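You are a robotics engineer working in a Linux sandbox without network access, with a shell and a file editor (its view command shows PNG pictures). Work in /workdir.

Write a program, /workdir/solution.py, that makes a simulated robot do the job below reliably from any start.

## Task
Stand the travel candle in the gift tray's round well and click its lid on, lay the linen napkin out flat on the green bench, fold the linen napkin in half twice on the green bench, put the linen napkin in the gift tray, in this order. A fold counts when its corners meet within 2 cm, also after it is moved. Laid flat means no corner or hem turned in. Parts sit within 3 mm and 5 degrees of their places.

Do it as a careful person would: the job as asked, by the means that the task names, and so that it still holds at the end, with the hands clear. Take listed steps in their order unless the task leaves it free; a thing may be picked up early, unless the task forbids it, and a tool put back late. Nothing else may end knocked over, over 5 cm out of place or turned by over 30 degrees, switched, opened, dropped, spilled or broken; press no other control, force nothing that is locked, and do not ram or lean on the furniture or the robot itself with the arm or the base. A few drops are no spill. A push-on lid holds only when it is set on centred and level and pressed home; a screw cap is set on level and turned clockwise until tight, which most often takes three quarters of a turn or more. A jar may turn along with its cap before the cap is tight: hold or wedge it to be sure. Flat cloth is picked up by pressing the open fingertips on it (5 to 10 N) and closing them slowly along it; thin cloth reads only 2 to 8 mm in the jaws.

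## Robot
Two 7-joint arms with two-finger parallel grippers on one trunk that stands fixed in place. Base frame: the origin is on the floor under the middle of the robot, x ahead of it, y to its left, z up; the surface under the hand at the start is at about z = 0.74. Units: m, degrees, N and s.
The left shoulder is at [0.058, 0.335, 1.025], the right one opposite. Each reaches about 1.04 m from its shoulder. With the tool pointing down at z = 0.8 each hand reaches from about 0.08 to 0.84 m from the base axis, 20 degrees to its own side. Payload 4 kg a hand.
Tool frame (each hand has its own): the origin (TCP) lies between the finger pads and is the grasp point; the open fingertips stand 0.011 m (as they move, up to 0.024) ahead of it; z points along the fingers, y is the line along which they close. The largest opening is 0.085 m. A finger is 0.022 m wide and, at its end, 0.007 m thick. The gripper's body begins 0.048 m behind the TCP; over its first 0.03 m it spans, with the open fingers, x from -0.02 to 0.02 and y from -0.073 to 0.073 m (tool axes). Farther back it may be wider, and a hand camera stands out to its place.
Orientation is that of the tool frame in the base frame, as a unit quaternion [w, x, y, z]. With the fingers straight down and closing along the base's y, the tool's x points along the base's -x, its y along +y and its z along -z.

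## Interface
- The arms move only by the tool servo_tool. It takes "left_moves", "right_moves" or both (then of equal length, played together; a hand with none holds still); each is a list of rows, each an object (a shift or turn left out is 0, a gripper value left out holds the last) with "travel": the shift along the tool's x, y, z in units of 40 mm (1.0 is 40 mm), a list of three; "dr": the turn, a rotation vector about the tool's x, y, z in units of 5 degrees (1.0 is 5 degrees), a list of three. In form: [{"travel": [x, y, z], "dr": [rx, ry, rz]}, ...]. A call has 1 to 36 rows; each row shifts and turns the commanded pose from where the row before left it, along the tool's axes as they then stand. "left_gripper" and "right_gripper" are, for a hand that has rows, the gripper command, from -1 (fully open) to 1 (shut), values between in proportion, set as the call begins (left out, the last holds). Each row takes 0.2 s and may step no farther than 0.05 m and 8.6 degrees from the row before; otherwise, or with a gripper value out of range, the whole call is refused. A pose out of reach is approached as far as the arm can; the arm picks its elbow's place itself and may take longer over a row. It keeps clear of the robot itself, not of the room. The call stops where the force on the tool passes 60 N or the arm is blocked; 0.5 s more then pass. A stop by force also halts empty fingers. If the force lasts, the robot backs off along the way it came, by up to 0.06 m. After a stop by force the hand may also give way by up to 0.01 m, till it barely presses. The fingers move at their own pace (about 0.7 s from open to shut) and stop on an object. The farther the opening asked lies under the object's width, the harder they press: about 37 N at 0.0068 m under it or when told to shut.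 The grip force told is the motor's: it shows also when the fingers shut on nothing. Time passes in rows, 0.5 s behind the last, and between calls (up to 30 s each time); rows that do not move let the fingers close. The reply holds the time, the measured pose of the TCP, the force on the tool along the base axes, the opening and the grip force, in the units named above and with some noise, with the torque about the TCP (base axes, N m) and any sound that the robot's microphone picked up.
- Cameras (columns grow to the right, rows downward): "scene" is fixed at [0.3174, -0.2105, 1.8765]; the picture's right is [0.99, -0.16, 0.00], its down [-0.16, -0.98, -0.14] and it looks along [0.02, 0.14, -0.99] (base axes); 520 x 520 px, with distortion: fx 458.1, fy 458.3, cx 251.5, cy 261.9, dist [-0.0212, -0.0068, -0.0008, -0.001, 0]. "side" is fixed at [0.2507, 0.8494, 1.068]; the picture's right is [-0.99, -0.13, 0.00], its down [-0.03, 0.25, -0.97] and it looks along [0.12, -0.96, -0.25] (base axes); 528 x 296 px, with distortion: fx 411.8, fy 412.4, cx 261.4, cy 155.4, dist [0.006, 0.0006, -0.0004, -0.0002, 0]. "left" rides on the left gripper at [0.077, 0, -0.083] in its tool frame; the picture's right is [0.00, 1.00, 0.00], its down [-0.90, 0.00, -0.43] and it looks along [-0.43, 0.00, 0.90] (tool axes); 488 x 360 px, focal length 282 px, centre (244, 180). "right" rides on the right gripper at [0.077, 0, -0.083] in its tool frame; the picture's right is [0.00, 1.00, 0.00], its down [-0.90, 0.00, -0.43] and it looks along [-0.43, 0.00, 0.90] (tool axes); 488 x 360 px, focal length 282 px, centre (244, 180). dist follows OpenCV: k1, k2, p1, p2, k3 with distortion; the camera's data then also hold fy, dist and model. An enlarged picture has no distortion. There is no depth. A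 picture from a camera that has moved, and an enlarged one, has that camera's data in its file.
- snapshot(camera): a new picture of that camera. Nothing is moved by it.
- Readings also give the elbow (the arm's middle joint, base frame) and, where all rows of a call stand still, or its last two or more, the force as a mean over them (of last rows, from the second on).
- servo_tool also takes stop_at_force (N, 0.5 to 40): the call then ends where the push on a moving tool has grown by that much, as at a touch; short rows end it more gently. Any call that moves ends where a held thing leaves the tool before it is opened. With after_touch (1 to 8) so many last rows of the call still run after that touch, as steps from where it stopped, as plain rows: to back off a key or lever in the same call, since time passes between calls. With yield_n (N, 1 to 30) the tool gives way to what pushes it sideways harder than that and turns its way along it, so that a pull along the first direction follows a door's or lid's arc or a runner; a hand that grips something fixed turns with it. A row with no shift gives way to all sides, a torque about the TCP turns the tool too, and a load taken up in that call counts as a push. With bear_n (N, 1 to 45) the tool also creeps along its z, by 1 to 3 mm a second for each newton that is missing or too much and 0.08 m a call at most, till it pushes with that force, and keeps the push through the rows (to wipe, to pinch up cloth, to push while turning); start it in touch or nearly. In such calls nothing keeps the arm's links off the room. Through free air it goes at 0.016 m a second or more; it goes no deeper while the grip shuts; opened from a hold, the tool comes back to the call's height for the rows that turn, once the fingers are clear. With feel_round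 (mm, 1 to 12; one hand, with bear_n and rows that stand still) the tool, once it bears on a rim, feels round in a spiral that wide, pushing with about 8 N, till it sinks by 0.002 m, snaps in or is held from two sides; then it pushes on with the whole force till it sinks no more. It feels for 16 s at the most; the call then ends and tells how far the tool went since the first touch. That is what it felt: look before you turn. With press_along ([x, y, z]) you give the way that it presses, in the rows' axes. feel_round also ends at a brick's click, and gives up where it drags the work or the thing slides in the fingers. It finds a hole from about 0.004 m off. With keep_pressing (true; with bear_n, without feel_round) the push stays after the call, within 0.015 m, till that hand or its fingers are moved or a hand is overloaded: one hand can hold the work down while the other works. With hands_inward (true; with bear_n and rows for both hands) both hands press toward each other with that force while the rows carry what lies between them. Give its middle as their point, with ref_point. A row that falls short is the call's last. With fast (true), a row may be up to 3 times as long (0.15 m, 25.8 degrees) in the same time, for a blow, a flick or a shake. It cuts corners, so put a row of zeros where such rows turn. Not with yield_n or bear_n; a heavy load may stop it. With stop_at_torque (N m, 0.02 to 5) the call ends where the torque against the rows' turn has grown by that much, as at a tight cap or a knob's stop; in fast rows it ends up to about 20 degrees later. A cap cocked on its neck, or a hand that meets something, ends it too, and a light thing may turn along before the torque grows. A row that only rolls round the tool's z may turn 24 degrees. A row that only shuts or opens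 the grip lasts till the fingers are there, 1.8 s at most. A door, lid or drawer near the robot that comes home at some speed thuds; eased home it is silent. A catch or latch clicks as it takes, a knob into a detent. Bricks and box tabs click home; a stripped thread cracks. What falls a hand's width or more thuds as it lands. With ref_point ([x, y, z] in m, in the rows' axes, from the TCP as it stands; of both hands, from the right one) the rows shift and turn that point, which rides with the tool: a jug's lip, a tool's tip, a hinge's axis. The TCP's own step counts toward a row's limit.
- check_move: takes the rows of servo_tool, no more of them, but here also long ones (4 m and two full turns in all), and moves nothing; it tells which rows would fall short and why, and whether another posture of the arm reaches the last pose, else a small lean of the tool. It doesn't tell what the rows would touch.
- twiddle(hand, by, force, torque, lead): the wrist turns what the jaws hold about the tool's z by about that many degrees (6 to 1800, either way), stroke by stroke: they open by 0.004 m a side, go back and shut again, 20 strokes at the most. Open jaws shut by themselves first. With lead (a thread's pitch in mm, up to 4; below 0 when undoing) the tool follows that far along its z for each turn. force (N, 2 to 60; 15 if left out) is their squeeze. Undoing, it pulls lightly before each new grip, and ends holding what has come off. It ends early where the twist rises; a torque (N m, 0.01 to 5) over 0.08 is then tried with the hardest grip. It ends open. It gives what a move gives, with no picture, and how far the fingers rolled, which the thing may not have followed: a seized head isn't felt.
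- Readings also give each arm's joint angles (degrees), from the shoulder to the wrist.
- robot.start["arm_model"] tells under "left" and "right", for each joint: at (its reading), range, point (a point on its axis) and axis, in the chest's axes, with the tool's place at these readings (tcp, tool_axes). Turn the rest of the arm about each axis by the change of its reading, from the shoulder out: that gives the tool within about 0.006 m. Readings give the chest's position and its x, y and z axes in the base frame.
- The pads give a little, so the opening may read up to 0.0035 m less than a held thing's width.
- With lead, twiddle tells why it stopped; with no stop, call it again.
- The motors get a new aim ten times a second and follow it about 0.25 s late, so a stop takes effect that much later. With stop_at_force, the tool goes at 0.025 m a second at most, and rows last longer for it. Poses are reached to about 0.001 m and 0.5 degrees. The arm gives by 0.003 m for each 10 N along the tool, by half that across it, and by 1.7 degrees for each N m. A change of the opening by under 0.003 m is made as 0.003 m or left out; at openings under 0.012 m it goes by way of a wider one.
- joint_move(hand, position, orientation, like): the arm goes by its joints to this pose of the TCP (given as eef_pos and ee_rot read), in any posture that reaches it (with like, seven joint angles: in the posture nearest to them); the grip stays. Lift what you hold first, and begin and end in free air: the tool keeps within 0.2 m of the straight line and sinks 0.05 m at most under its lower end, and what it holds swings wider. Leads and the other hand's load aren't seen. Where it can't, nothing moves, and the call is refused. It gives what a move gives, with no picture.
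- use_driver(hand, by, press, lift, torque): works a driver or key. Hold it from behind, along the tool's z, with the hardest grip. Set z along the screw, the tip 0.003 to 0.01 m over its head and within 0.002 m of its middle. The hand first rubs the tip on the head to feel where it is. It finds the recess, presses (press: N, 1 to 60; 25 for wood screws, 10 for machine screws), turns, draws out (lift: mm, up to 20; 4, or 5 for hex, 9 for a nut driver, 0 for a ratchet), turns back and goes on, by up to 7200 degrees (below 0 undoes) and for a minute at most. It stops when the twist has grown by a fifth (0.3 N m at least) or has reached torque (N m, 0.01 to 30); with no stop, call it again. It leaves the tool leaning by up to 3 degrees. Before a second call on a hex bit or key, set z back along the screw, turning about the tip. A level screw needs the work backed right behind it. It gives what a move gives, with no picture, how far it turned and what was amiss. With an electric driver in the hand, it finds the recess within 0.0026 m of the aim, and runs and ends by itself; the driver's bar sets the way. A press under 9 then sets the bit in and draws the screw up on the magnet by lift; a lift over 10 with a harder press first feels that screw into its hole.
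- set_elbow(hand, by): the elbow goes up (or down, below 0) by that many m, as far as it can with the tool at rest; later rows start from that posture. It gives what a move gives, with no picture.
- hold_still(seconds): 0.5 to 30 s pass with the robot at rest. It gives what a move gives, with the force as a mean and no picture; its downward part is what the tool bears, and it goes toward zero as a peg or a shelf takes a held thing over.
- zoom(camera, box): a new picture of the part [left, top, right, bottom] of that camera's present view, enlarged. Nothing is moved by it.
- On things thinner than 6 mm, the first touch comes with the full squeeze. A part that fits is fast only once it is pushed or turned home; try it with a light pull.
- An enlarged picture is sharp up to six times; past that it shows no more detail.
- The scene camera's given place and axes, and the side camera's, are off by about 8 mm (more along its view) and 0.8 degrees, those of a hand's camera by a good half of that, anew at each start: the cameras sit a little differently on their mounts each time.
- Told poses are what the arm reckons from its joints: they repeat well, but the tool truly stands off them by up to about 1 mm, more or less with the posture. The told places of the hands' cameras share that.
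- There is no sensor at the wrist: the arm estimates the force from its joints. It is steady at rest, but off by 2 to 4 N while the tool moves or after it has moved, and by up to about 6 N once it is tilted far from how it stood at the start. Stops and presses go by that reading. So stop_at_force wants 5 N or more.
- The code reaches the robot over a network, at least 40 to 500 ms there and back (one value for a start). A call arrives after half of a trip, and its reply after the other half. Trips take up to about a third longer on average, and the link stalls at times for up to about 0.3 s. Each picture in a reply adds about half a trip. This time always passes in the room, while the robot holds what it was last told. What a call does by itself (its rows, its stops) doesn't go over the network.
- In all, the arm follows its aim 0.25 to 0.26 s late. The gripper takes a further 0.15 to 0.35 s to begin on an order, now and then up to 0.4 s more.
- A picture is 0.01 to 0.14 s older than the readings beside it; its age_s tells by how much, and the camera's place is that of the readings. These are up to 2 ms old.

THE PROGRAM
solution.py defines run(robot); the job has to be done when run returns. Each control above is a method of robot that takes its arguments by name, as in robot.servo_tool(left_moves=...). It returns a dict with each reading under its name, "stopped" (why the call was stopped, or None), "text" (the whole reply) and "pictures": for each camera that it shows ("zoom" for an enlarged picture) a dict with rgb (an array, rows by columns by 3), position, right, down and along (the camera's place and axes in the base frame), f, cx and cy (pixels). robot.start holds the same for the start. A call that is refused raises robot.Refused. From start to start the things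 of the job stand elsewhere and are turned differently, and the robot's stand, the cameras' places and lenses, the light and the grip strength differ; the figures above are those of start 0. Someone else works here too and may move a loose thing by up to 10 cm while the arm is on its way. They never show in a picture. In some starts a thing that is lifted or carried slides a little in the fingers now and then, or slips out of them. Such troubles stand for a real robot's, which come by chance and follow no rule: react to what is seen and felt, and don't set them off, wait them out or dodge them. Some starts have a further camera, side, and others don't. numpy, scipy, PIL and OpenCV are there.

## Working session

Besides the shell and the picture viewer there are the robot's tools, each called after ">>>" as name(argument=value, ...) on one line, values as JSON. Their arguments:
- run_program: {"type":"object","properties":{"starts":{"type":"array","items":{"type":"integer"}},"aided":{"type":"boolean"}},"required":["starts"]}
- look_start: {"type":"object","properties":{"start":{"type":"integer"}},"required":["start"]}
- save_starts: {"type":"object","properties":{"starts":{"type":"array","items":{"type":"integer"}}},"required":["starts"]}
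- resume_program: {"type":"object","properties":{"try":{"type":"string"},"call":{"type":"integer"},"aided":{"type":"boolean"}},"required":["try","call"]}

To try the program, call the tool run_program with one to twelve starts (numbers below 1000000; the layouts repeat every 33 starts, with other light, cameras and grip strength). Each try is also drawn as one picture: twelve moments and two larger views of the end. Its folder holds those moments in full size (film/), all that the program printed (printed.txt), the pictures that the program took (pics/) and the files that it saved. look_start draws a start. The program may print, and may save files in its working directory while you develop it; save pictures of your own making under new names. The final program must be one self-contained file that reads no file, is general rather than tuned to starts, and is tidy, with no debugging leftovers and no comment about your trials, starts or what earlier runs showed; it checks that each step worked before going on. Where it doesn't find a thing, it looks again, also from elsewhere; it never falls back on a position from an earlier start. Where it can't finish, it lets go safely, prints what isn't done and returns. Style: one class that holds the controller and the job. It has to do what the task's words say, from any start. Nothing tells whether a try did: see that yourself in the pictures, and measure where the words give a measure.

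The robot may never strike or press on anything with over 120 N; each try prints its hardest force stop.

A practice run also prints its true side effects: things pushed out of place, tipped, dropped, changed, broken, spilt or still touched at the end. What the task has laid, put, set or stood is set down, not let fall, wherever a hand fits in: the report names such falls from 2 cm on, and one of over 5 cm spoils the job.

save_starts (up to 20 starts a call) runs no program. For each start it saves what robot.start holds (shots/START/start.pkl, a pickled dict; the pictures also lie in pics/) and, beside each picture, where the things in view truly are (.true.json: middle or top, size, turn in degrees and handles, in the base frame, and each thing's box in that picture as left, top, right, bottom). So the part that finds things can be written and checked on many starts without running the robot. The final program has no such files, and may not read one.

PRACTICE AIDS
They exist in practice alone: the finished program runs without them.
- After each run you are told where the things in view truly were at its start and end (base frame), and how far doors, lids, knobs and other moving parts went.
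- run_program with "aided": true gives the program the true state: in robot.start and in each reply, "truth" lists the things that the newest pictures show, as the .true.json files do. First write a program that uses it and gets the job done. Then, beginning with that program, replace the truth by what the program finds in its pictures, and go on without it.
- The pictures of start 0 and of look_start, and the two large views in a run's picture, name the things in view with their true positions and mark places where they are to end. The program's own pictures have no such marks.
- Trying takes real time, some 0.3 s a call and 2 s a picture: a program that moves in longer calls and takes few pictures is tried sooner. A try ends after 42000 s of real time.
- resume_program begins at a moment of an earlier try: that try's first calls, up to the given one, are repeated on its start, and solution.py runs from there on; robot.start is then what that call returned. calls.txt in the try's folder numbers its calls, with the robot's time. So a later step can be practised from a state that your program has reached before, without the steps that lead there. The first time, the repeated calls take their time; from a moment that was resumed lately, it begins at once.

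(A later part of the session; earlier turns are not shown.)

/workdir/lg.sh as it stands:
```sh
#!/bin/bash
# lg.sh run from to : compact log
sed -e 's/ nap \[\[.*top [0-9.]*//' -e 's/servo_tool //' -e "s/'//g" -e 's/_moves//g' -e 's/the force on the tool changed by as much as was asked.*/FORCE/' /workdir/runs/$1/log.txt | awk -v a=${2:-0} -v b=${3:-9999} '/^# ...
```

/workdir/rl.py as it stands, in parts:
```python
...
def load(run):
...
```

```bash
cd /workdir && cat > an24.py <<'EOF'
import re,glob,sys,numpy as np,collections,pickle
rows=[]
for f in sorted(glob.glob('runs/022*/log.txt')):
    for l in open(f):
        if l.startswith('#'): n=int(l.split()[0][1:])
        if l.startswith('    RESULT'):
            p=l.split('|'); w=p[0].split()
            rows.append(dict(run=f[14:16],n=n,v=w[1],k=int(w[2][1:]),wl=float(w[4]),wr=float(w[5]),b=np.array(p[1].split()[1:],float),a=np.array(p[2].split()[1:],float),g=np.array(p[3].split()[1:],float)))
pickle.dump(rows,open('trials22.pkl','wb'))
if __name__=='__main__':
  for sel,name in ((lambda r:r['k']==0,'k0'),(lambda r:r['k']>0,'later')):
    print(name)
    for v in sorted({r['v'] for r in rows}):
        R=[r for r in rows if r['v']==v and sel(r)]
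        held=[r for r in R if 2.5<r['wr']<20 and r['wl']<20]
        sp=np.array([np.ptp(r['a']) for r in held]); g=np.array([r['g'][2:].max() for r in held])
        print('%-22s n%3d empty%3d top-only%3d held%3d | spread<=10:%3d <=15:%3d <=20:%3d | gap<=10:%3d <=15:%3d | W>4.5: %d'%(v,len(R),sum(r['wr']>20 or r['wl']>20 for r in R),sum(r['wr']<=2.5 for r in R),len(held),(sp<=10).sum(),(sp<=15).sum(),(sp<=20).sum(),(g<=10).sum(),(g<=15).sum(),sum(r['wr']>4.5 for r in held)))
EOF
python an24.py
```

```text
k0
0.0/0.046/12/0.012     n 30 empty  1 top-only 24 held  5 | spread<=10:  2 <=15:  2 <=20:  2 | gap<=10:  1 <=15:  2 | W>4.5: 0
0.035/0.046/18/0.012   n 47 empty  0 top-only 25 held 22 | spread<=10:  8 <=15: 10 <=20: 14 | gap<=10:  6 <=15: 11 | W>4.5: 0
0.035/0.046/8/0.012    n 15 empty  0 top-only 10 held  5 | spread<=10:  1 <=15:  1 <=20:  1 | gap<=10:  1 <=15:  2 | W>4.5: 0
0.05/0.054/8/0.012     n  7 empty  0 top-only  0 held  7 | spread<=10:  0 <=15:  5 <=20:  7 | gap<=10:  1 <=15:  3 | W>4.5: 1
0.065/0.038/8/0.016    n  4 empty  0 top-only  2 held  2 | spread<=10:  0 <=15:  1 <=20:  2 | gap<=10:  0 <=15:  0 | W>4.5: 0
0.065/0.046/8/0.012    n  5 empty  0 top-only  0 held  5 | spread<=10:  2 <=15:  5 <=20:  5 | gap<=10:  3 <=15:  4 | W>4.5: 0
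later
0.0/0.046/12/0.012     n 42 empty  1 top-only 14 held 27 | spread<=10:  2 <=15:  2 <=20: 11 | gap<=10:  2 <=15:  3 | W>4.5: 3
0.035/0.046/18/0.012   n 24 empty  1 top-only  8 held 15 | spread<=10:  1 <=15:  4 <=20:  8 | gap<=10:  2 <=15:  6 | W>4.5: 4
0.035/0.046/8/0.012    n 61 empty  1 top-only 14 held 46 | spread<=10:  2 <=15:  9 <=20: 29 | gap<=10:  4 <=15:  8 | W>4.5: 5
0.05/0.054/8/0.012     n 70 empty  1 top-only  9 held 60 | spread<=10: 15 <=15: 24 <=20: 42 | gap<=10:  9 <=15: 16 | W>4.5: 6
0.065/0.038/8/0.016    n 68 empty 10 top-only 16 held 42 | spread<=10: 10 <=15: 21 <=20: 28 | gap<=10:  9 <=15: 16 | W>4.5: 6
0.065/0.046/8/0.012    n 73 empty 11 top-only  8 held 54 | spread<=10: 10 <=15: 24 <=20: 35 | gap<=10: 10 <=15: 20 | W>4.5: 2
```

```bash
cd /workdir && for s in 61 34; do grep -n -m2 "hardest" runs/022_start$s/log.txt | cut -c1-400; done; n=$(grep -m1 "hardest" runs/022_start61/log.txt | cut -d' ' -f1 | tr -d '#'); ./lg.sh 022_start61 $((n-8)) $((n+4)) 330; n=$(grep -m1 "hardest" runs/022_start34/log.txt | cut -d' ' -f1 | tr -d '#'); ./lg.sh 022_start34 $((n-8)) $((n+4)) 330; ls -la runs/022_start*/calls.pkl runs/021_start32/calls.pkl
```

```text
3008:#2501 servo_tool {'left_moves': 1, 'right_moves': 1, 'left_gripper': 0.059, 'right_gripper': 0.059} real 9 t=5869.5 | l [0.665, 0.0369, 0.7662] F[0.4, -3.1, -0.1] w0.0392 g1.7 | r [0.5444, 0.0106, 0.7907] F[-2.8, 0.7, 3.3] w0.04 g0.0 || stops so far: 1, the hardest at 128 N / stopped in row 1 (left hand): the force on the tool passed its limit at 128 N (the readings are from after the stop); 
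3009:#2502 servo_tool {'left_moves': 1, 'right_moves': 1} real 6 t=5871.0 | l [0.6643, 0.0359, 0.8122] F[0.0, -2.2, 0.0] w0.0216 g0.0 | r [0.5448, 0.0099, 0.8118] F[-3.7, 1.0, 2.0] w0.04 g0.0 || stops so far: 1, the hardest at 128 N
2419:#2021 servo_tool {'left_moves': 1, 'right_moves': 1, 'left_gripper': 0.059, 'right_gripper': 0.059} real 16 t=4469.1 | l [0.6381, 0.0075, 0.766] F[-1.1, 2.4, -0.3] w0.0383 g1.4 | r [0.519, 0.0076, 0.7921] F[-4.4, 0.2, -5.1] w0.0408 g0.1 || stops so far: 1, the hardest at 108 N / stopped in row 1 (left hand): the force on the tool passed its limit at 108 N (the readings are from after the stop
2420:#2022 servo_tool {'left_moves': 1, 'right_moves': 1} real 8 t=4470.2 | l [0.6389, 0.006, 0.8157] F[-0.1, 1.1, -0.1] w0.0208 g0.1 | r [0.5196, 0.0068, 0.8118] F[-1.5, -0.8, -4.0] w0.0408 g0.1 || stops so far: 1, the hardest at 108 N
#2493 {right: 6, bear_n: 8} real 11 t=5853.3 | r [0.545, 0.0111, 0.7662] F[-2.6, 0.7, 8.1] w0.0383 g0.6
#2494 {right: 2, bear_n: 8, right_gripper: 0.882} real 15 t=5855.8 | r [0.5442, 0.0109, 0.7673] F[-0.9, 1.2, 6.6] w0.0057 g4.2
#2495 {right: 1, right_gripper: 1.0} real 35 t=5861.6 | r [0.5442, 0.0109, 0.7673] F[-0.9, 1.1, 6.6] w0.0057 g3.4
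#2496 {right: 1, right_gripper: 0.795} real 11 t=5863.5 | r [0.5444, 0.0112, 0.7676] F[-3.3, -1.0, 3.1] w0.0084 g0.2
#2497 {right: 1, right_gripper: 1.0} real 9 t=5864.9 | r [0.5447, 0.011, 0.7681] F[-3.9, -2.5, 3.9] w0.0032 g13.2
    W 3.2/13
#2498 {left: 4, right: 4} real 11 t=5866.4 | l [0.6596, 0.0247, 0.832] F[-13.7, -5.0, 19.6] w0.0027 g21.5 | r [0.544, 0.0054, 0.8005] F[10.1, 1.2, -18.5] w0.0027 g21.9
#2499 snapshot {camera: right} real 3
    RESULT 0.065/0.038/8/0.016 k9 W 2.7 2.7 | before 169 170 164 158 | after 140 141 127 107 | gaps  7 13  3 25
#2500 {left: 3, right: 3} real 12 t=5868.2 | l [0.6609, 0.024, 0.7926] F[-12.2, -1.5, 48.6] w0.0027 g21.2 | r [0.5401, 0.0032, 0.7669] F[10.6, 2.1, -17.4] w0.0027 g21.9
#2501 {left: 1, right: 1, left_gripper: 0.059, right_gripper: 0.059} real 9 t=5869.5 | l [0.665, 0.0369, 0.7662] F[0.4, -3.1, -0.1] w0.0392 g1.7 | r [0.5444, 0.0106, 0.7907] F[-2.8, 0.7, 3.3] w0.04 g0.0 || stops so far: 1, the hardest at 128 N / stopped in row 1 (left hand): the force on the tool passed its limit at 128 N (the r
#2502 {left: 1, right: 1} real 6 t=5871.0 | l [0.6643, 0.0359, 0.8122] F[0.0, -2.2, 0.0] w0.0216 g0.0 | r [0.5448, 0.0099, 0.8118] F[-3.7, 1.0, 2.0] w0.04 g0.0 || stops so far: 1, the hardest at 128 N
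#2503 {left: 4, right: 4} real 6 t=5873.4 | l [0.5904, 0.1209, 0.8074] F[-0.6, -1.7, 0.9] w0.0216 g0.2 | r [0.6179, -0.0771, 0.8088] F[-4.9, 0.2, 3.2] w0.04 g0.1 || stops so far: 1, the hardest at 128 N
#2504 {left: 4, right: 4} real 6 t=5875.7 | l [0.5892, 0.121, 0.7695] F[-0.5, -2.1, 1.4] w0.0216 g0.0 | r [0.6178, -0.0768, 0.7695] F[-2.8, -1.7, 3.2] w0.0397 g0.0 || stops so far: 1, the hardest at 128 N
#2505 {left: 4, right: 4, bear_n: 15} real 8 t=5877.3 | l [0.5901, 0.1207, 0.7658] F[-4.0, -1.5, 13.9] w0.0219 g0.4 | r [0.6186, -0.0749, 0.7636] F[-5.1, 0.6, 12.3] w0.0408 g1.6 || stops so far: 1, the hardest at 128 N
#2013 {right: 2} real 8 t=4458.5 | r [0.5125, 0.0119, 0.7827] F[-11.4, 0.0, 2.7] w0.0383 g0.1
#2014 {right: 3} real 9 t=4459.8 | r [0.5156, 0.0038, 0.7655] F[-2.7, -1.0, -0.2] w0.0383 g0.6
#2015 {right: 6, bear_n: 8} real 14 t=4461.6 | r [0.5162, 0.0043, 0.7651] F[-5.2, 0.3, 7.5] w0.0389 g1.8
#2016 {right: 2, bear_n: 8, right_gripper: 0.882} real 19 t=4463.7 | r [0.5186, 0.0046, 0.7667] F[-1.0, -2.6, 7.8] w0.0043 g2.1
#2017 {right: 1, right_gripper: 1.0} real 14 t=4464.9 | r [0.5185, 0.0047, 0.7666] F[-1.3, 1.7, 6.9] w0.0027 g29.1
    W 2.7/29
#2018 {left: 4, right: 4} real 16 t=4466.4 | l [0.6315, -0.0015, 0.8302] F[-15.9, 2.5, 20.3] w0.0027 g29.0 | r [0.5185, -0.001, 0.7979] F[11.7, 0.7, -21.8] w0.0027 g28.3
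#2019 snapshot {camera: right} real 3
    RESULT 0.065/0.038/8/0.016 k1 W 2.7 2.7 | before 157 171 159 166 | after 113 127 122 128 | gaps 14  8 13  8
#2020 {left: 3, right: 3} real 19 t=4467.9 | l [0.6328, -0.0033, 0.7929] F[-17.0, 0.5, 37.1] w0.0027 g29.2 | r [0.5146, -0.0031, 0.7663] F[14.5, 4.6, -34.8] w0.0027 g28.8
#2021 {left: 1, right: 1, left_gripper: 0.059, right_gripper: 0.059} real 16 t=4469.1 | l [0.6381, 0.0075, 0.766] F[-1.1, 2.4, -0.3] w0.0383 g1.4 | r [0.519, 0.0076, 0.7921] F[-4.4, 0.2, -5.1] w0.0408 g0.1 || stops so far: 1, the hardest at 108 N / stopped in row 1 (left hand): the force on the tool passed its limit at 108 N (th
#2022 {left: 1, right: 1} real 8 t=4470.2 | l [0.6389, 0.006, 0.8157] F[-0.1, 1.1, -0.1] w0.0208 g0.1 | r [0.5196, 0.0068, 0.8118] F[-1.5, -0.8, -4.0] w0.0408 g0.1 || stops so far: 1, the hardest at 108 N
#2023 {left: 4, right: 4} real 4 t=4472.1 | l [0.5794, 0.1063, 0.8068] F[-0.7, 0.7, 0.6] w0.0208 g0.1 | r [0.5714, -0.0942, 0.8075] F[-1.3, 0.4, -3.9] w0.0408 g0.0 || stops so far: 1, the hardest at 108 N
#2024 {left: 4, right: 4} real 4 t=4473.6 | l [0.58, 0.1062, 0.7678] F[-0.7, -0.1, -1.1] w0.0208 g0.0 | r [0.5717, -0.0942, 0.7685] F[-2.1, 1.2, -1.8] w0.0408 g0.0 || stops so far: 1, the hardest at 108 N
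#2025 {left: 4, right: 4, bear_n: 15} real 17 t=4475.6 | l [0.5815, 0.1054, 0.7659] F[-4.4, 2.0, 14.9] w0.0208 g0.6 | r [0.5734, -0.0923, 0.7632] F[-5.4, -3.2, 15.7] w0.0416 g3.4 || stops so far: 1, the hardest at 108 N
-rw-r--r-- 1 agent agent 27222422 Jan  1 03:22 runs/021_start32/calls.pklls: cannot access 'runs/022_start*/calls.pkl': No such file or directory
```

```bash
cd /workdir && python - <<'EOF'
import pickle,numpy as np
rows=pickle.load(open('trials22.pkl','rb'))
for v in ('0.065/0.046/8/0.012','0.05/0.054/8/0.012'):
  print(v,' (topL botL botR topR)')
  for r in sorted([r for r in rows if r['v']==v],key=lambda r:(r['k']>0,max(r['g'][:2]))):
    if r['k']==0 or max(r['g'][:2])<=12: print(r['run'],'%4d k%-2d'%(r['n'],r['k']),'W %4.1f %4.1f'%(r['wl'],r['wr']),r['b'].astype(int),r['a'].astype(int),r['g'].astype(int))
EOF
```

```text
0.065/0.046/8/0.012  (topL botL botR topR)
40 2724 k0  W  2.4  2.7 [166 169 167 169] [117 120 115 117] [4 3 4 3]
45  214 k0  W  3.6  2.7 [166 165 168 164] [117 115 128 119] [ 2  4  2 10]
47 2693 k0  W  2.9  3.5 [170 168 168 166] [122 122 121 118] [4 4 1 4]
33  345 k0  W  2.8  3.2 [167 172 165 167] [118 129 128 118] [ 5  2 12 15]
40  412 k0  W  2.7  2.7 [167 168 166 170] [120 132 120 120] [ 5  6 17  7]
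58 2915 k3  W  4.1  3.6 [167 168 168 168] [120 123 120 120] [2 1 3 2]
36 1342 k3  W  2.4  3.2 [164 166 166 168] [116 119 118 120] [3 2 3 2]
47 2101 k1  W  3.2  3.5 [167 169 166 167] [118 121 119 117] [2 3 3 3]
45 2785 k3  W  2.7  3.2 [168 165 168 169] [117 114 117 111] [4 2 3 6]
33 1364 k5  W  3.2  3.2 [168 170 164 164] [107 113  98  99] [5 5 7 4]
34 3140 k4  W  2.7  3.2 [161 163 166 165] [116 120 122 120] [2 5 4 5]
43 1856 k3  W  3.0  3.0 [165 170 163 166] [118 125 118 113] [ 5  4  7 10]
52 1123 k1  W  2.4  2.7 [165 166 167 168] [117 124 127 122] [4 6 9 9]
43 2970 k3  W  3.0  3.0 [165 166 168 165] [117 121 125 116] [ 3  7  6 13]
33  676 k1  W  2.0  3.2 [164 168 158 161] [125 135 115 115] [ 8  4 13  1]
33 1049 k2  W  2.8  2.8 [167 167 166 157] [115 118 121  99] [ 8  9 10 22]
34 1439 k11 W  2.7 46.4 [167 163 164 160] [155 153 150 147] [9 7 8 7]
36  708 k5  W  1.9  3.2 [168 162 168 159] [116 117 131 111] [ 7  9  2 20]
40 2465 k5  W  4.1  2.7 [161 168 166 165] [116 133 117 116] [ 9  4 25  3]
59 1447 k5  W  2.4  2.8 [160 169 164 163] [118 137 117 115] [10  4 22  3]
59 2185 k3  W  3.6  2.4 [164 166 168 164] [118 135 136 119] [ 5 10 17 21]
61  325 k2  W  3.2  2.7 [170 166 168 160] [120 119 122 109] [ 5 10  3 14]
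40  750 k1  W  3.1  2.7 [160 168 169 163] [109 114 122 114] [11 10  6 14]
43 1015 k5  W  1.9  3.0 [161 171 165 170] [102 134 120 116] [11  5 32  7]
43 1359 k1  W  2.2  3.0 [167 172 164 167] [118 130 118  83] [11  3 17 43]
36  307 k2  W  4.0  2.4 [167 165 171 162] [117 116 121 100] [ 4 12  2 24]
36  897 k11 W  4.0  2.4 [161 169 165 160] [117 119 114  92] [12  5  8 23]
43  753 k5  W  2.2  3.7 [157 167 163 166] [100 111 116 117] [12  3 12  1]
45 1627 k3  W  2.7  2.7 [163 163 167 156] [119 119 116  92] [ 2 12  2 25]
47 1378 k1  W  2.9  4.0 [166 168 167 158] [112 114 117 111] [ 9 12  7  7]
52  497 k1  W  3.5  2.4 [165 167 170 164] [115 122 122 113] [12 12 14 14]
52 1560 k3  W  3.5  2.7 [163 168 167 162] [119 134 133 120] [12  8 24 16]
0.05/0.054/8/0.012  (topL botL botR topR)
36  243 k0  W  3.2  2.9 [167 163 169 169] [119 119 132 119] [ 4  2  3 16]
47  343 k0  W  2.4  2.9 [167 167 167 169] [120 128 132 121] [ 2  4 10 14]
33  981 k0  W  4.0  2.8 [171 169 168 163] [133 135 135 117] [ 5  5  7 19]
58  372 k0  W  2.8  3.2 [170 165 169 168] [117 115 130 119] [ 5  3  2 14]
61  261 k0  W  3.2 12.7 [169 169 166 165] [139 138 131 124] [5 1 5 8]
40  235 k0  W  2.4  3.1 [164 169 164 171] [114 124 127 117] [ 6  7 14 16]
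33 2670 k0  W  2.0  2.8 [173 167 170 164] [121 124 137 118] [ 6 10  3 21]
40  636 k1  W  4.1  2.4 [167 167 168 167] [118 120 120 118] [2 1 3 4]
52 1498 k1  W  2.4  2.7 [166 167 169 169] [116 131 134 115] [ 3  3 21 21]
43 1795 k1  W  1.9  2.2 [168 170 159 160] [121 147 111 110] [ 2  4 27  2]
45 1559 k1  W  2.7  2.7 [159 158 168 166] [116 115 133 121] [ 1  5  1 13]
45 2345 k3  W  2.4  2.7 [166 166 167 166] [115 128 132 115] [ 3  5 16 19]
58 1568 k1  W  1.5  3.2 [160 164 169 164] [114 132 132 112] [ 4  5 21 21]
36  640 k3  W  4.0  3.2 [164 165 167 164] [120 121 128 121] [1 6 1 8]
36 1278 k1  W  2.4  2.9 [160 165 163 169] [118 132 124 117] [ 5  6 15 11]
45  627 k3  W  2.7  3.2 [165 165 169 168] [110 115 117 116] [5 6 9 5]
52  282 k2  W  2.4  3.2 [157 163 167 169] [ 92  96 108 110] [6 3 4 4]
47  635 k1  W  1.9  2.9 [168 170 162 164] [114 133 129 112] [ 2  7 20 20]
52 3136 k1  W  2.7  2.4 [165 168 168 164] [113 121 131 117] [ 7  4 13 15]
61 1377 k3  W  3.5  2.7 [162 168 167 167] [114 133 132 117] [ 7  3 22 16]
59 1383 k3  W  2.4  3.6 [167 165 159 159] [119 121 118 116] [8 4 7 5]
40 1121 k1  W  4.4  2.7 [162 161 170 165] [119 132 135 116] [ 4  9 17 26]
43 2906 k1  W  2.2  3.3 [163 170 165 166] [113 119 117 118] [9 4 7 3]
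59 2121 k1  W  2.4  2.4 [163 171 163 165] [121 138 128 117] [ 9  4 17 13]
34 1376 k9  W  2.4  3.2 [164 160 163 159] [121 118 117 111] [10  9  7  9]
34 1749 k21 W  1.9  3.2 [167 162 164 157] [120 130 132 110] [ 9 10 13 24]
43 2517 k1  W  4.1  3.3 [165 168 167 164] [114 119 118 117] [ 9 10  8  8]
59  305 k1  W  3.6  2.8 [165 170 157 167] [115 131 120 122] [10 10 17  4]
33  479 k4  W  2.8  2.8 [158 168 160 152] [ 86 111 115 110] [11 11 25  9]
33 1298 k3  W  2.4  3.2 [169 168 166 164] [117 119 121 117] [ 6 11  7 10]
34 1189 k3  W  3.2 11.6 [171 163 166 157] [141 136 131 114] [11 12  8 19]
34 3074 k2  W  2.7  2.7 [151 163 160 161] [108 119 117 117] [12  9 11  8]
43  688 k3  W  2.2  3.3 [166 170 163 167] [120 133 115 114] [12  6 17  4]
43  951 k3  W  2.2  3.0 [157 168 165 170] [112 132 114 115] [12  5 20  2]
```

```bash
cd /workdir && python - <<'EOF'
import pickle,numpy as np
rows=pickle.load(open('trials22.pkl','rb'))
for v in ('0.065/0.038/8/0.016',):
  print(v,' (topL botL botR topR)')
  for r in sorted([r for r in rows if r['v']==v],key=lambda r:(r['k']>0,max(r['g'][:2]))):
    if r['k']==0 or max(r['g'][:2])<=9: print(r['run'],'%4d k%-2d'%(r['n'],r['k']),'W %4.1f %4.1f'%(r['wl'],r['wr']),r['b'].astype(int),r['a'].astype(int),r['g'].astype(int))
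print('good pre-states (gaps<=7)')
for v in sorted({r['v'] for r in rows}):
    R=[r for r in rows if r['v']==v and max(r['g'][:2])<=7 and r['wr']<20 and r['wl']<20]
    g=np.array([r['g'][2:].max() for r in R]); w=np.array([r['wr'] for r in R])
    print(v,len(R),'gap<=10',(g<=10).sum(),'<=15',(g<=15).sum(),'<=20',(g<=20).sum(),'W>2.5',(w>2.5).sum())
print('empty',[(r['run'],r['n'],r['v'][:11],r['wl'],r['wr']) for r in rows if r['wr']>20 or r['wl']>20])
print('W vs bottom distance')
for lo,hi in ((0,2.05),(2.05,2.25),(2.25,2.45),(2.45,2.75),(2.75,3.05),(3.05,3.7),(3.7,5),(5,20)):
    R=[r for r in rows if lo<r['wr']<=hi and r['wl']<20]
    d=np.array([r['a'][1:3].max() for r in R]); print(lo,hi,len(R),np.histogram(d,[0,125,130,135,140,145,150,200])[0])
EOF
```

```text
0.065/0.038/8/0.016  (topL botL botR topR)
34  366 k0  W  4.1  2.4 [169 166 168 164] [122 130 135 117] [ 4  4 14 18]
47 2256 k0  W  2.4  2.9 [165 169 167 170] [122 136 117 118] [ 5  3 16  2]
52  220 k0  W  2.4  2.7 [166 169 169 168] [117 132 119 118] [ 3  5 17  3]
34 3012 k0  W  2.7  2.4 [158 171 166 169] [118 136 136 121] [13  4 19 22]
45 2544 k1  W  2.7  2.4 [168 169 169 168] [121 125 115 114] [2 2 5 1]
59 1789 k7  W  2.8  2.8 [167 168 161 160] [116 116 113 106] [ 1  2  1 11]
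36  577 k1  W  1.9  3.2 [168 167 166 162] [118 120 112  94] [ 1  4  4 19]
43  622 k1  W  3.0  1.9 [167 170 161 164] [124 142 137 137] [ 4  4 18  1]
58 1399 k1  W  1.5  2.4 [166 162 167 164] [118 120 120 118] [4 3 3 3]
58 2716 k1  W  3.6  2.8 [165 161 167 166] [116 118 121 119] [4 1 4 2]
59 1597 k1  W  3.6  2.8 [168 164 163 163] [121 119 130 118] [ 4  3  2 12]
36 1082 k1  W  2.4  2.9 [160 161 171 169] [119 132 133 121] [ 1  5 17 14]
36 2151 k1  W  2.4  2.9 [165 166 167 164] [112 117 120 116] [1 5 5 5]
45 2282 k1  W  3.2 38.4 [166 168 168 170] [150 152 140 141] [5 2 5 3]
52 1311 k1  W  3.5  3.5 [162 165 171 168] [116 118 122 121] [5 5 5 3]
36 1527 k1  W  4.0  3.2 [167 161 164 163] [116 116 120 123] [6 3 1 4]
43  887 k1  W  1.9  3.3 [164 166 165 169] [105 110 114 116] [5 6 7 5]
59  597 k1  W  3.2 38.4 [166 163 169 164] [155 152 155 151] [4 6 3 5]
43 1079 k7  W  1.9  2.2 [163 164 167 166] [101 139 114  97] [ 7  4 38 20]
59 2961 k1  W  2.8 37.9 [160 167 168 168] [158 166 148 148] [7 1 8 1]
52  651 k1  W  3.2  2.4 [166 163 168 164] [120 127 131 116] [ 6  8 15 16]
52 1623 k5  W  4.1  2.4 [165 167 170 166] [116 118 112 105] [8 6 5 8]
58  677 k1  W  1.5  2.8 [161 169 166 169] [119 134 133 119] [ 8  4 16 16]
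59 3241 k1  W  2.0 38.4 [159 167 164 168] [156 167 151 142] [ 8  7 12 10]
33  413 k2  W  2.4  4.4 [166 169 159 165] [ 96 111 101  96] [ 3  9 15  6]
34 1310 k7  W  4.3 38.1 [167 164 161 156] [152 151 148 145] [8 9 7 9]
58 2220 k1  W  3.2  2.4 [165 168 166 159] [120 126 128 107] [ 3  9  6 30]
61 1966 k1  W  3.2 10.5 [169 166 165 165] [139 140 130 120] [ 6  9  5 21]
good pre-states (gaps<=7)
0.0/0.046/12/0.012 24 gap<=10 7 <=15 9 <=20 11 W>2.5 10
0.035/0.046/18/0.012 28 gap<=10 11 <=15 20 <=20 24 W>2.5 11
0.035/0.046/8/0.012 19 gap<=10 6 <=15 9 <=20 14 W>2.5 12
0.05/0.054/8/0.012 19 gap<=10 5 <=15 10 <=20 15 W>2.5 16
0.065/0.038/8/0.016 16 gap<=10 7 <=15 9 <=20 15 W>2.5 11
0.065/0.046/8/0.012 14 gap<=10 11 <=15 13 <=20 14 W>2.5 14
empty [('33', 1556, '0.065/0.038', 2.0, 38.4), ('33', 2730, '0.065/0.046', 2.0, 46.4), ('34', 1250, '0.065/0.046', 2.7, 46.4), ('34', 1310, '0.065/0.038', 4.3, 38.1), ('34', 1439, '0.065/0.046', 2.7, 46.4), ('34', 1499, '0.065/0.038', 1.9, 38.3), ('34', 1718, '0.0/0.046/1', 2.4, 46.4), ('34', 2753, '0.05/0.054/', 46.4, 46.4), ('34', 2773, '0.035/0.046', 45.9, 45.9), ('34', 2824, '0.035/0.046', 45.9, 45.9), ('40', 1377, '0.065/0.038', 3.1, 38.1), ('40', 1763, '0.065/0.046', 3.1, 46.2), ('40', 2163, '0.065/0.046', 2.4, 45.9), ('43', 1764, '0.0/0.046/1', 1.5, 46.6), ('45', 1276, '0.065/0.046', 2.7, 46.1), ('45', 2282, '0.065/0.038', 3.2, 38.4), ('52', 2848, '0.065/0.046', 3.2, 46.4), ('59', 597, '0.065/0.038', 3.2, 38.4), ('59', 725, '0.065/0.046', 3.2, 46.3), ('59', 1723, '0.065/0.046', 2.0, 46.3), ('59', 2242, '0.065/0.038', 2.4, 37.9), ('59', 2689, '0.065/0.046', 2.4, 46.3), ('59', 2961, '0.065/0.038', 2.8, 37.9), ('59', 3241, '0.065/0.038', 2.0, 38.4), ('61', 1435, '0.065/0.046', 1.9, 45.9), ('61', 2891, '0.065/0.038', 4.3, 38.1)]
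W vs bottom distance
0 2.05 52 [ 0  0  1  3 16 17 15]
2.05 2.25 9 [0 0 1 6 0 1 1]
2.25 2.45 69 [12  7 15 22  8  4  1]
2.45 2.75 65 [19 10 22 11  3  0  0]
2.75 3.05 72 [20  3 31 15  2  0  1]
3.05 3.7 115 [35  9 42 26  3  0  0]
3.7 5 11 [5 1 4 1 0 0 0]
5 20 27 [ 1  0  4  8 11  3  0]
```

```bash
cd /workdir && cat > an25.py <<'EOF'
# contact forces between the arms in the trials
import re,glob,ast,numpy as np
from scipy.spatial.transform import Rotation as R
G={'note':print}; exec(open('live/current.py').read(),G)
out=[]
for f in sorted(glob.glob('runs/022*/log.txt')):
    cur=None
    for l in open(f):
        if l.startswith('    TRY'): cur=dict(run=f[14:16],v=l.split()[1],ori={},F=[],p={})
        if cur is None: continue
        if l.startswith('#'): n=int(l.split()[0][1:])
        m=re.search(r"joint_move \{'hand': '(\w+)'.*'orientation': (\[.*?\])",l)
        if m:
            q=ast.literal_eval(m[2]); cur['ori'][m[1][0]]=R.from_quat([*q[1:],q[0]]).as_matrix()[:,2]
        elif 'servo' in l:
            for h,p,F in re.findall(r'\| ([lr]) (\[.*?\]) F(\[.*?\])',l):
                F=ast.literal_eval(F); cur['F'].append((np.hypot(*F[:2]),n,h))
                if 'bear_n' in l: cur['p'][h]=ast.literal_eval(p)
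        if 'RESULT' in l: cur['n']=n; cur['W']=l.split()[4:6]; out.append(cur); cur=None
for run in sorted({c['run'] for c in out}):
    C=[c for c in out if c['run']==run]
    print(run,len(C),'max side force >8:',sum(max(c['F'])[0]>8 for c in C),' by rise',{v:(sum(max(c['F'])[0]>8 for c in C if c['v']==v),sum(c['v']==v for c in C)) for v in ('0.0','0.035','0.05','0.065')},'hem x',np.round(np.percentile([c['p']['r'][0] for c in C if 'r' in c['p']],[0,50,100]),3))
for c in out:
    if c['run'] in ('34','61','47') and c['v'] in ('0.065','0.05') and len(c['p'])==2: print(c['run'],c['n'],c['v'],c['p']['r'][:2],c['p']['l'][:2],{h:round(np.degrees(np.arcsin(o[0]))) for h,o in c['ori'].items()},'%.0f'%max(c['F'])[0],max(c['F'])[1]-c['n'],c['W'])
EOF
python an25.py | head -70
```

```text
33 25 max side force >8: 8  by rise {'0.0': (np.int64(0), 4), '0.035': (np.int64(0), 8), '0.05': (np.int64(1), 4), '0.065': (np.int64(7), 9)} hem x [0.398 0.407 0.425]
34 47 max side force >8: 7  by rise {'0.0': (np.int64(0), 8), '0.035': (np.int64(0), 15), '0.05': (np.int64(0), 8), '0.065': (np.int64(7), 16)} hem x [0.502 0.519 0.617]
36 39 max side force >8: 10  by rise {'0.0': (np.int64(0), 6), '0.035': (np.int64(0), 13), '0.05': (np.int64(0), 7), '0.065': (np.int64(10), 13)} hem x [0.4   0.41  0.441]
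40 46 max side force >8: 7  by rise {'0.0': (np.int64(0), 7), '0.035': (np.int64(0), 16), '0.05': (np.int64(1), 8), '0.065': (np.int64(6), 15)} hem x [0.446 0.458 0.493]
43 40 max side force >8: 9  by rise {'0.0': (np.int64(0), 6), '0.035': (np.int64(0), 14), '0.05': (np.int64(0), 6), '0.065': (np.int64(9), 14)} hem x [0.402 0.414 0.437]
45 37 max side force >8: 8  by rise {'0.0': (np.int64(0), 6), '0.035': (np.int64(0), 12), '0.05': (np.int64(1), 6), '0.065': (np.int64(7), 13)} hem x [0.401 0.413 0.431]
47 27 max side force >8: 2  by rise {'0.0': (np.int64(0), 4), '0.035': (np.int64(0), 9), '0.05': (np.int64(0), 5), '0.065': (np.int64(2), 9)} hem x [0.45  0.46  0.501]
52 41 max side force >8: 10  by rise {'0.0': (np.int64(0), 7), '0.035': (np.int64(0), 13), '0.05': (np.int64(1), 7), '0.065': (np.int64(9), 14)} hem x [0.406 0.414 0.431]
58 39 max side force >8: 8  by rise {'0.0': (np.int64(0), 6), '0.035': (np.int64(0), 13), '0.05': (np.int64(1), 7), '0.065': (np.int64(7), 13)} hem x [0.396 0.414 0.436]
59 56 max side force >8: 10  by rise {'0.0': (np.int64(0), 10), '0.035': (np.int64(0), 18), '0.05': (np.int64(0), 10), '0.065': (np.int64(10), 18)} hem x [0.404 0.42  0.436]
61 49 max side force >8: 5  by rise {'0.0': (np.int64(1), 8), '0.035': (np.int64(0), 16), '0.05': (np.int64(0), 9), '0.065': (np.int64(4), 16)} hem x [0.497 0.527 0.558]
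34 366 0.065 [0.5117, 0.0204] [0.6382, 0.021] {'l': -6, 'r': 17} 8 -1 ['4.1', '2.4']
34 435 0.05 [0.5164, 0.0228] [0.6427, 0.0227] {'l': -6} 5 -5 ['2.7', '3.2']
34 785 0.065 [0.5086, 0.016] [0.6294, 0.0165] {'l': -8, 'r': 17} 5 -9 ['1.9', '2.7']
34 1125 0.065 [0.5206, 0.024] [0.6397, 0.0211] {'l': -6} 7 -1 ['2.7', '2.4']
34 1189 0.05 [0.5292, 0.0389] [0.6513, 0.0394] {'l': -6} 5 -4 ['3.2', '11.6']
34 1376 0.05 [0.5646, 0.0112] [0.696, 0.0289] {'l': 4, 'r': 17} 5 -4 ['2.4', '3.2']
34 1561 0.05 [0.5847, -0.0072] [0.7249, -0.0] {'l': 11, 'r': 21} 5 -11 ['1.9', '12.4']
34 1625 0.065 [0.5927, -0.009] [0.7337, -0.0025] {'l': 13, 'r': 23} 5 -4 ['1.9', '2.7']
34 1689 0.065 [0.603, -0.0054] [0.7409, 0.0043] {'l': 14, 'r': 25} 6 -4 ['1.9', '2.7']
34 1749 0.05 [0.6082, -0.0159] [0.7529, -0.005] {'l': 17, 'r': 27} 6 -4 ['1.9', '3.2']
34 1814 0.065 [0.6129, -0.0192] [0.7618, -0.0004] {'l': 18, 'r': 24} 14 -5 ['0.0', '1.6']
34 2019 0.065 [0.5186, 0.0046] [0.6381, 0.0019] {'l': -4} 16 -1 ['2.7', '2.7']
34 2267 0.05 [0.5083, 0.0167] [0.632, 0.0095] {'l': -6} 6 -6 ['1.9', '3.2']
34 2329 0.065 [0.5133, 0.0079] [0.6349, 0.0062] {'l': -5} 9 -1 ['2.4', '3.2']
34 2701 0.065 [0.515, 0.0204] [0.6367, 0.0171] {'l': -6} 4 -13 ['3.2', '11.6']
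34 2804 0.065 [0.5191, -0.0187] [0.6545, -0.0594] {'r': 28} 4 -13 ['1.9', '3.2']
34 3012 0.065 [0.5052, 0.0218] [0.6316, 0.0177] {'l': -7, 'r': 17} 6 -4 ['2.7', '2.4']
34 3074 0.05 [0.5079, 0.0194] [0.6349, 0.0076] {'l': -5} 6 -1 ['2.7', '2.7']
34 3140 0.065 [0.5099, 0.0203] [0.6314, -0.002] {'l': -5} 8 -1 ['2.7', '3.2']
47 343 0.05 [0.4498, 0.0203] [0.5802, 0.018] {'l': -13, 'r': 13} 4 -1 ['2.4', '2.9']
47 407 0.065 [0.4624, 0.0141] [0.5801, 0.0407] {'l': -12, 'r': 12} 8 -1 ['1.9', '2.9']
47 473 0.065 [0.4685, 0.0169] [0.5902, 0.0336] {'l': -12, 'r': 12} 7 -9 ['2.9', '3.2']
47 635 0.05 [0.4683, 0.0356] [0.5919, 0.0172] {'l': -14} 5 -1 ['1.9', '2.9']
47 704 0.065 [0.4698, 0.0337] [0.5968, 0.0064] {'l': -12} 6 -1 ['2.9', '3.2']
47 1014 0.065 [0.4599, 0.0195] [0.579, 0.0255] {'l': -13, 'r': 13} 13 -9 ['3.2', '3.2']
47 1082 0.05 [0.4607, 0.011] [0.5837, 0.0261] {'l': -13, 'r': 13} 4 -1 ['3.2', '3.2']
47 1378 0.065 [0.4605, 0.021] [0.5856, 0.0174] {'l': -13, 'r': 13} 6 -1 ['2.9', '4.0']
47 1515 0.065 [0.4843, 0.0162] [0.6049, 0.0053] {'l': -11} 7 -1 ['1.9', '3.2']
47 1577 0.05 [0.5007, 0.0272] [0.6194, -0.0068] {'l': -6} 5 -1 ['1.9', '12.8']
47 2101 0.065 [0.4605, 0.0203] [0.5845, 0.0181] {'l': -13, 'r': 13} 6 -10 ['3.2', '3.5']
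47 2256 0.065 [0.4576, 0.0208] [0.5843, 0.0171] {'l': -13, 'r': 13} 5 -1 ['2.4', '2.9']
47 2319 0.05 [0.4577, 0.0221] [0.5814, 0.0205] {'l': -13, 'r': 13} 4 -1 ['2.4', '3.2']
47 2693 0.065 [0.451, 0.0203] [0.5843, 0.0186] {'l': -13, 'r': 13} 7 -1 ['2.9', '3.5']
61 261 0.05 [0.502, 0.0237] [0.6329, 0.0197] {'l': -7, 'r': 17} 6 -1 ['3.2', '12.7']
61 325 0.065 [0.5163, 0.0259] [0.6401, 0.0204] {'l': -6} 4 -1 ['3.2', '2.7']
61 825 0.065 [0.5213, 0.02] [0.6449, 0.0298] {'l': -6, 'r': 17} 4 -6 ['2.7', '2.4']
61 890 0.05 [0.5314, 0.0189] [0.654, 0.033] {'l': -5} 5 -2 ['3.2', '3.2']
61 959 0.065 [0.5279, 0.0231] [0.6512, 0.0387] {'l': -6} 8 -1 ['3.2', '3.2']
61 1310 0.065 [0.5076, 0.0346] [0.6298, 0.0244] {'l': -8} 4 -4 ['2.4', '3.2']
61 1377 0.05 [0.5083, 0.0348] [0.6256, 0.0315] {'l': -10} 4 -6 ['3.5', '2.7']
61 1626 0.065 [0.5088, 0.0224] [0.6349, 0.0206] {'l': -7} 7 -1 ['3.2', '9.2']
61 1693 0.05 [0.512, 0.0279] [0.6403, 0.0293] {'l': -7, 'r': 17} 4 -6 ['2.7', '3.2']
61 1760 0.065 [0.5114, 0.0237] [0.6381, 0.0137] {'l': -5} 6 -2 ['3.2', '2.7']
61 1966 0.065 [0.5113, 0.0256] [0.637, 0.0249] {'l': -7} 5 -7 ['3.2', '10.5']
61 2030 0.05 [0.5231, 0.0365] [0.6504, 0.0224] {'l': -4} 6 -1 ['3.2', '2.7']
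61 2237 0.065 [0.5165, 0.0173] [0.6424, 0.0287] {'l': -7} 5 -8 ['3.2', '2.7']
61 2303 0.065 [0.5305, 0.021] [0.6516, 0.0306] {'l': -5, 'r': 17} 9 -9 ['2.7', '1.9']
61 2371 0.05 [0.5381, 0.0199] [0.6644, 0.0269] {'l': -2, 'r': 17} 5 -10 ['3.2', '3.2']
61 2436 0.065 [0.534, 0.0118] [0.6609, 0.0272] {'l': -3} 5 -10 ['2.7', '3.2']
61 2499 0.065 [0.5442, 0.0109] [0.6654, 0.0304] {'l': -2} 17 -8 ['2.7', '2.7']
61 2569 0.05 [0.537, 0.021] [0.6619, 0.0394] {'l': -4, 'r': 17} 5 -18 ['2.7', '3.2']
61 2635 0.065 [0.5418, 0.0229] [0.6644, 0.05] {'l': -5, 'r': 16} 4 -4 ['3.2', '10.8']
61 2701 0.065 [0.554, 0.0327] [0.6717, 0.0575] {'l': -4, 'r': 16} 8 -10 ['3.2', '2.7']
61 2767 0.05 [0.5527, 0.0279] [0.6711, 0.0579] {'l': -4, 'r': 16} 5 -1 ['2.7', '12.4']
61 2833 0.065 [0.5509, 0.0274] [0.673, 0.0588] {'l': -4, 'r': 16} 5 -9 ['4.3', '3.2']
61 2957 0.05 [0.5578, 0.0364] [0.6764, 0.0726] {'l': -5, 'r': 16} 4 -4 ['5.1', '3.2']
```

```bash
cd /workdir; ./lg.sh 022_start59 712 728 250 | sed 's/ || .*//; s/real [0-9]* //'; echo; ./lg.sh 022_start58 2898 2916 250 | sed 's/ || .*//; s/real [0-9]* //'; echo; ./lg.sh 022_start45 198 216 250 | sed 's/ || .*//; s/real [0-9]* //'
```

```text
#712 joint_move {hand: right, position: [0.419, 0.112, 0.89], orientation: [-0.005, 0.994, 0.044, 0.104], like: [31.111, 35.0, -30.0, 85.0, 20.0, 65.0, -45.994]} t=1498.7 | r [0.4187, 0.113, 0.8903] F[0.4, -0.6, 1.2] w0.0853 g0.0
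#713 {left: 2, right: 2, left_gripper: -0.082, right_gripper: -0.082} t=1500.2 | l [0.5462, 0.1235, 0.8087] F[-0.5, -0.7, -1.0] w0.0463 g0.2 | r [0.4185, 0.1117, 0.8086] F[-0.1, 0.5, 1.7] w0.0463 g0.0
#714 {left: 2} t=1501.2 | l [0.5466, 0.1236, 0.7745] F[0.2, -0.8, 0.3] w0.0463 g0.1
#715 {left: 1} t=1501.9 | l [0.5461, 0.1238, 0.7694] F[-0.4, 0.3, 0.4] w0.0463 g0.0
#716 {left: 6, bear_n: 8} t=1503.7 | l [0.5454, 0.1234, 0.7641] F[-1.2, 0.5, 8.4] w0.0468 g1.2
#717 {left: 2, bear_n: 8, left_gripper: 0.882} t=1506.3 | l [0.5466, 0.1231, 0.7671] F[1.0, 0.5, 7.4] w0.0056 g3.2
#718 {left: 1, left_gripper: 1.0} t=1511.8 | l [0.5466, 0.123, 0.7671] F[1.0, 0.5, 7.4] w0.0056 g2.8
#719 {left: 1, left_gripper: 0.798} t=1513.5 | l [0.5464, 0.1232, 0.7675] F[0.8, -0.1, -0.5] w0.008 g0.0
#720 {left: 1, left_gripper: 1.0} t=1514.8 | l [0.5466, 0.1231, 0.7672] F[1.0, 0.0, -0.2] w0.0032 g21.6
    W 3.2/22
#721 {left: 5, right: 5} t=1516.3 | l [0.5196, 0.1224, 0.8271] F[3.1, -0.5, -5.0] w0.0032 g22.2 | r [0.4177, 0.1136, 0.8005] F[-5.4, 0.3, 3.8] w0.0463 g0.0
#722 {right: 1, right_gripper: -0.082} t=1517.1 | r [0.4163, 0.1118, 0.8052] F[-5.7, 2.4, -0.5] w0.0463 g0.1
#723 {right: 1, right_gripper: -0.082} t=1517.8 | r [0.416, 0.1115, 0.8055] F[-6.3, 1.7, -0.6] w0.0463 g0.0
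#724 {right: 2} t=1518.8 | r [0.4207, 0.1095, 0.8906] F[-1.1, -0.2, -0.3] w0.0463 g0.0
    EMPTY
#725 snapshot {camera: right} real 2
    RESULT 0.065/0.046/8/0.012 k5 W 3.2 46.3 | before 154 167 166 157 | after 148 157 157 151 | gaps 19  9 18  7
#726 {left: 3, right: 3} t=1520.1 | l [0.5189, 0.1221, 0.7761] F[-0.5, 0.0, 0.7] w0.0032 g21.5 | r [0.4208, 0.1102, 0.8909] F[-1.1, -0.6, 0.2] w0.0463 g0.0
#727 {left: 1, right: 1, left_gripper: 0.059, right_gripper: 0.059} t=1521.5 | l [0.519, 0.1222, 0.7762] F[-0.5, 0.3, 0.3] w0.04 g0.1 | r [0.4208, 0.1101, 0.8909] F[-1.1, -0.6, 0.5] w0.0405 g0.1
#728 {left: 1, right: 1} t=1522.3 | l [0.5182, 0.1223, 0.811] F[-2.0, -0.3, -0.4] w0.04 g0.1 | r [0.4209, 0.1101, 0.8909] F[-1.1, -0.9, 0.6] w0.0405 g0.0

#2898 snapshot {camera: right} real 1
    SEE
    STATE [176, 335] h12 a0.054 0.5 top11 [2, 1]
    TRY 0.065 0.046 8 0.012
#2899 joint_move {hand: left, position: [0.522, 0.032, 0.89], orientation: [0.005, 0.993, 0.05, -0.104], like: [13.137, 35.0, -30.0, 85.0, 20.0, 65.0, -38.906]} t=6415.1 | l [0.5224, 0.0316, 0.8897] F[-0.2, 2.8, 2.9] w0.0853 g0.1
#2900 joint_move {hand: right, position: [0.394, 0.019, 0.89], orientation: [-0.005, 0.993, 0.05, 0.104], like: [26.49, 35.0, -30.0, 85.0, 20.0, 65.0, -40.72]} t=6418.9 | r [0.3939, 0.0187, 0.8899] F[2.1, -1.7, 0.6] w0.0853 g0.1
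#2901 {left: 2, right: 2, left_gripper: -0.082, right_gripper: -0.082} t=6420.1 | l [0.5221, 0.0315, 0.8085] F[0.4, 1.7, 1.4] w0.0463 g0.1 | r [0.3937, 0.0195, 0.8085] F[1.8, -1.3, -0.4] w0.0463 g0.0
#2902 {left: 2} t=6421.2 | l [0.5222, 0.0321, 0.7754] F[-0.3, 2.2, 2.0] w0.0463 g0.1
#2903 {left: 2} t=6422.2 | l [0.5231, 0.0323, 0.7681] F[-0.3, 1.3, 2.8] w0.0463 g0.0
#2904 {left: 6, bear_n: 8} t=6424.1 | l [0.5221, 0.0313, 0.7643] F[1.2, 2.8, 6.3] w0.0463 g0.5
#2905 {left: 2, bear_n: 8, left_gripper: 0.882} t=6426.4 | l [0.5228, 0.0302, 0.7669] F[1.5, 1.9, 8.2] w0.0043 g10.1
#2906 {left: 1, left_gripper: 1.0} t=6432.0 | l [0.5228, 0.0302, 0.7669] F[1.4, 1.8, 8.2] w0.0043 g10.6
    W 4.3/11
#2907 {left: 5, right: 5} t=6433.8 | l [0.4963, 0.0312, 0.8286] F[4.4, 2.7, -2.3] w0.0041 g8.8 | r [0.3928, 0.0198, 0.801] F[-1.7, -1.7, 2.1] w0.0463 g0.0
#2908 {right: 1, right_gripper: -0.082} t=6434.6 | r [0.3927, 0.0173, 0.8061] F[-2.8, -1.4, -1.8] w0.0463 g0.0
#2909 {right: 2} t=6435.7 | r [0.3957, 0.0193, 0.7761] F[0.6, -1.7, 0.2] w0.0463 g0.0
#2910 {right: 2} t=6436.8 | r [0.3938, 0.0188, 0.7681] F[1.4, -2.3, 0.3] w0.0463 g0.1
#2911 {right: 6, bear_n: 8} t=6438.6 | r [0.3957, 0.0198, 0.7644] F[-0.8, -3.3, 8.0] w0.0468 g0.8
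#2912 {right: 2, bear_n: 8, right_gripper: 0.882} t=6441.7 | r [0.3961, 0.0216, 0.7672] F[0.8, -0.8, 7.7] w0.0041 g9.2
#2913 {right: 1, right_gripper: 1.0} t=6447.3 | r [0.396, 0.0216, 0.7672] F[0.7, -0.8, 7.7] w0.0041 g9.1
    W 4.1/9
#2914 {left: 4, right: 4} t=6448.8 | l [0.5221, 0.0326, 0.8183] F[-1.1, -0.4, 1.1] w0.0041 g9.0 | r [0.3957, 0.0192, 0.8123] F[1.7, -2.2, -0.9] w0.0036 g8.4
#2915 snapshot {camera: right} real 5
    RESULT 0.065/0.046/8/0.012 k3 W 4.1 3.6 | before 167 168 168 168 | after 120 123 120 120 | gaps  2  1  3  2
#2916 {left: 3, right: 3} t=6450.4 | l [0.5221, 0.032, 0.7771] F[-0.6, 1.0, 4.4] w0.0041 g9.0 | r [0.3958, 0.019, 0.7757] F[3.5, -0.8, 0.5] w0.0036 g8.1

#198 {left: 2} t=504.8 | l [0.5353, 0.0179, 0.7688] F[0.6, -1.3, 0.9] w0.0464 g0.0
#199 {left: 6, bear_n: 8} t=506.8 | l [0.5345, 0.0173, 0.7642] F[0.6, -0.3, 8.1] w0.0467 g1.0
#200 {left: 2, bear_n: 8, left_gripper: 0.882} t=509.2 | l [0.535, 0.0159, 0.7668] F[-1.1, -1.8, 9.6] w0.006 g5.8
#201 {left: 1, left_gripper: 1.0} t=515.1 | l [0.535, 0.0159, 0.7668] F[-1.0, -1.7, 9.6] w0.006 g5.4
#202 {left: 1, left_gripper: 0.788} t=517.0 | l [0.5351, 0.0159, 0.7672] F[-1.5, -0.6, 0.5] w0.01 g0.1
#203 {left: 1, left_gripper: 1.0} t=522.9 | l [0.5353, 0.0158, 0.7672] F[-1.4, -1.0, 0.4] w0.0036 g11.5
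    W 3.6/12
#204 {left: 5, right: 5} t=524.8 | l [0.5081, 0.0201, 0.8266] F[2.9, -0.1, -2.9] w0.0036 g11.9 | r [0.4041, 0.0187, 0.8003] F[-2.5, -0.3, 3.3] w0.0461 g0.1
#205 {right: 1, right_gripper: -0.082} t=525.9 | r [0.4038, 0.0168, 0.8056] F[-3.7, -0.8, 0.5] w0.0461 g0.0
#206 {right: 2} t=527.1 | r [0.4065, 0.0183, 0.7755] F[1.2, 0.1, 0.4] w0.0461 g0.1
#207 {right: 2} t=528.4 | r [0.405, 0.0179, 0.7694] F[0.9, 0.3, 2.0] w0.0461 g0.1
#208 {right: 6, bear_n: 8} t=530.4 | r [0.4067, 0.018, 0.7644] F[-1.0, -0.6, 8.6] w0.0464 g1.3
#209 {right: 2, bear_n: 8, right_gripper: 0.882} t=533.1 | r [0.4073, 0.0188, 0.7669] F[1.5, 1.2, 8.6] w0.0044 g5.4
#210 {right: 1, right_gripper: 1.0} t=539.0 | r [0.4073, 0.0188, 0.7669] F[1.7, 1.2, 8.7] w0.0044 g5.6
#211 {right: 1, right_gripper: 0.826} t=540.7 | r [0.4074, 0.019, 0.7673] F[2.1, 1.0, 1.6] w0.0071 g0.2
#212 {right: 1, right_gripper: 1.0} t=542.1 | r [0.4074, 0.019, 0.767] F[2.4, 1.0, 3.1] w0.0027 g24.6
    W 2.7/25
#213 {left: 4, right: 4} t=543.8 | l [0.5323, 0.0177, 0.8193] F[-6.5, 0.1, 0.6] w0.0036 g12.0 | r [0.4095, 0.0166, 0.8132] F[5.8, 1.1, -1.0] w0.0027 g24.4
#214 snapshot {camera: right} real 6
    RESULT 0.065/0.046/8/0.012 k0 W 3.6 2.7 | before 166 165 168 164 | after 117 115 128 119 | gaps  2  4  2 10
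#215 {left: 3, right: 3} t=545.8 | l [0.5335, 0.0166, 0.7793] F[-7.2, 1.5, 6.0] w0.0036 g11.7 | r [0.4095, 0.0165, 0.776] F[8.1, -0.2, -0.7] w0.0027 g24.5
#216 {left: 1, right: 1, left_gripper: 0.059, right_gripper: 0.059} t=548.8 | l [0.5325, 0.0164, 0.7806] F[-0.4, 1.2, -0.8] w0.0396 g0.0 | r [0.4109, 0.016, 0.7764] F[1.7, 0.0, 0.1] w0.0396 g0.2
```

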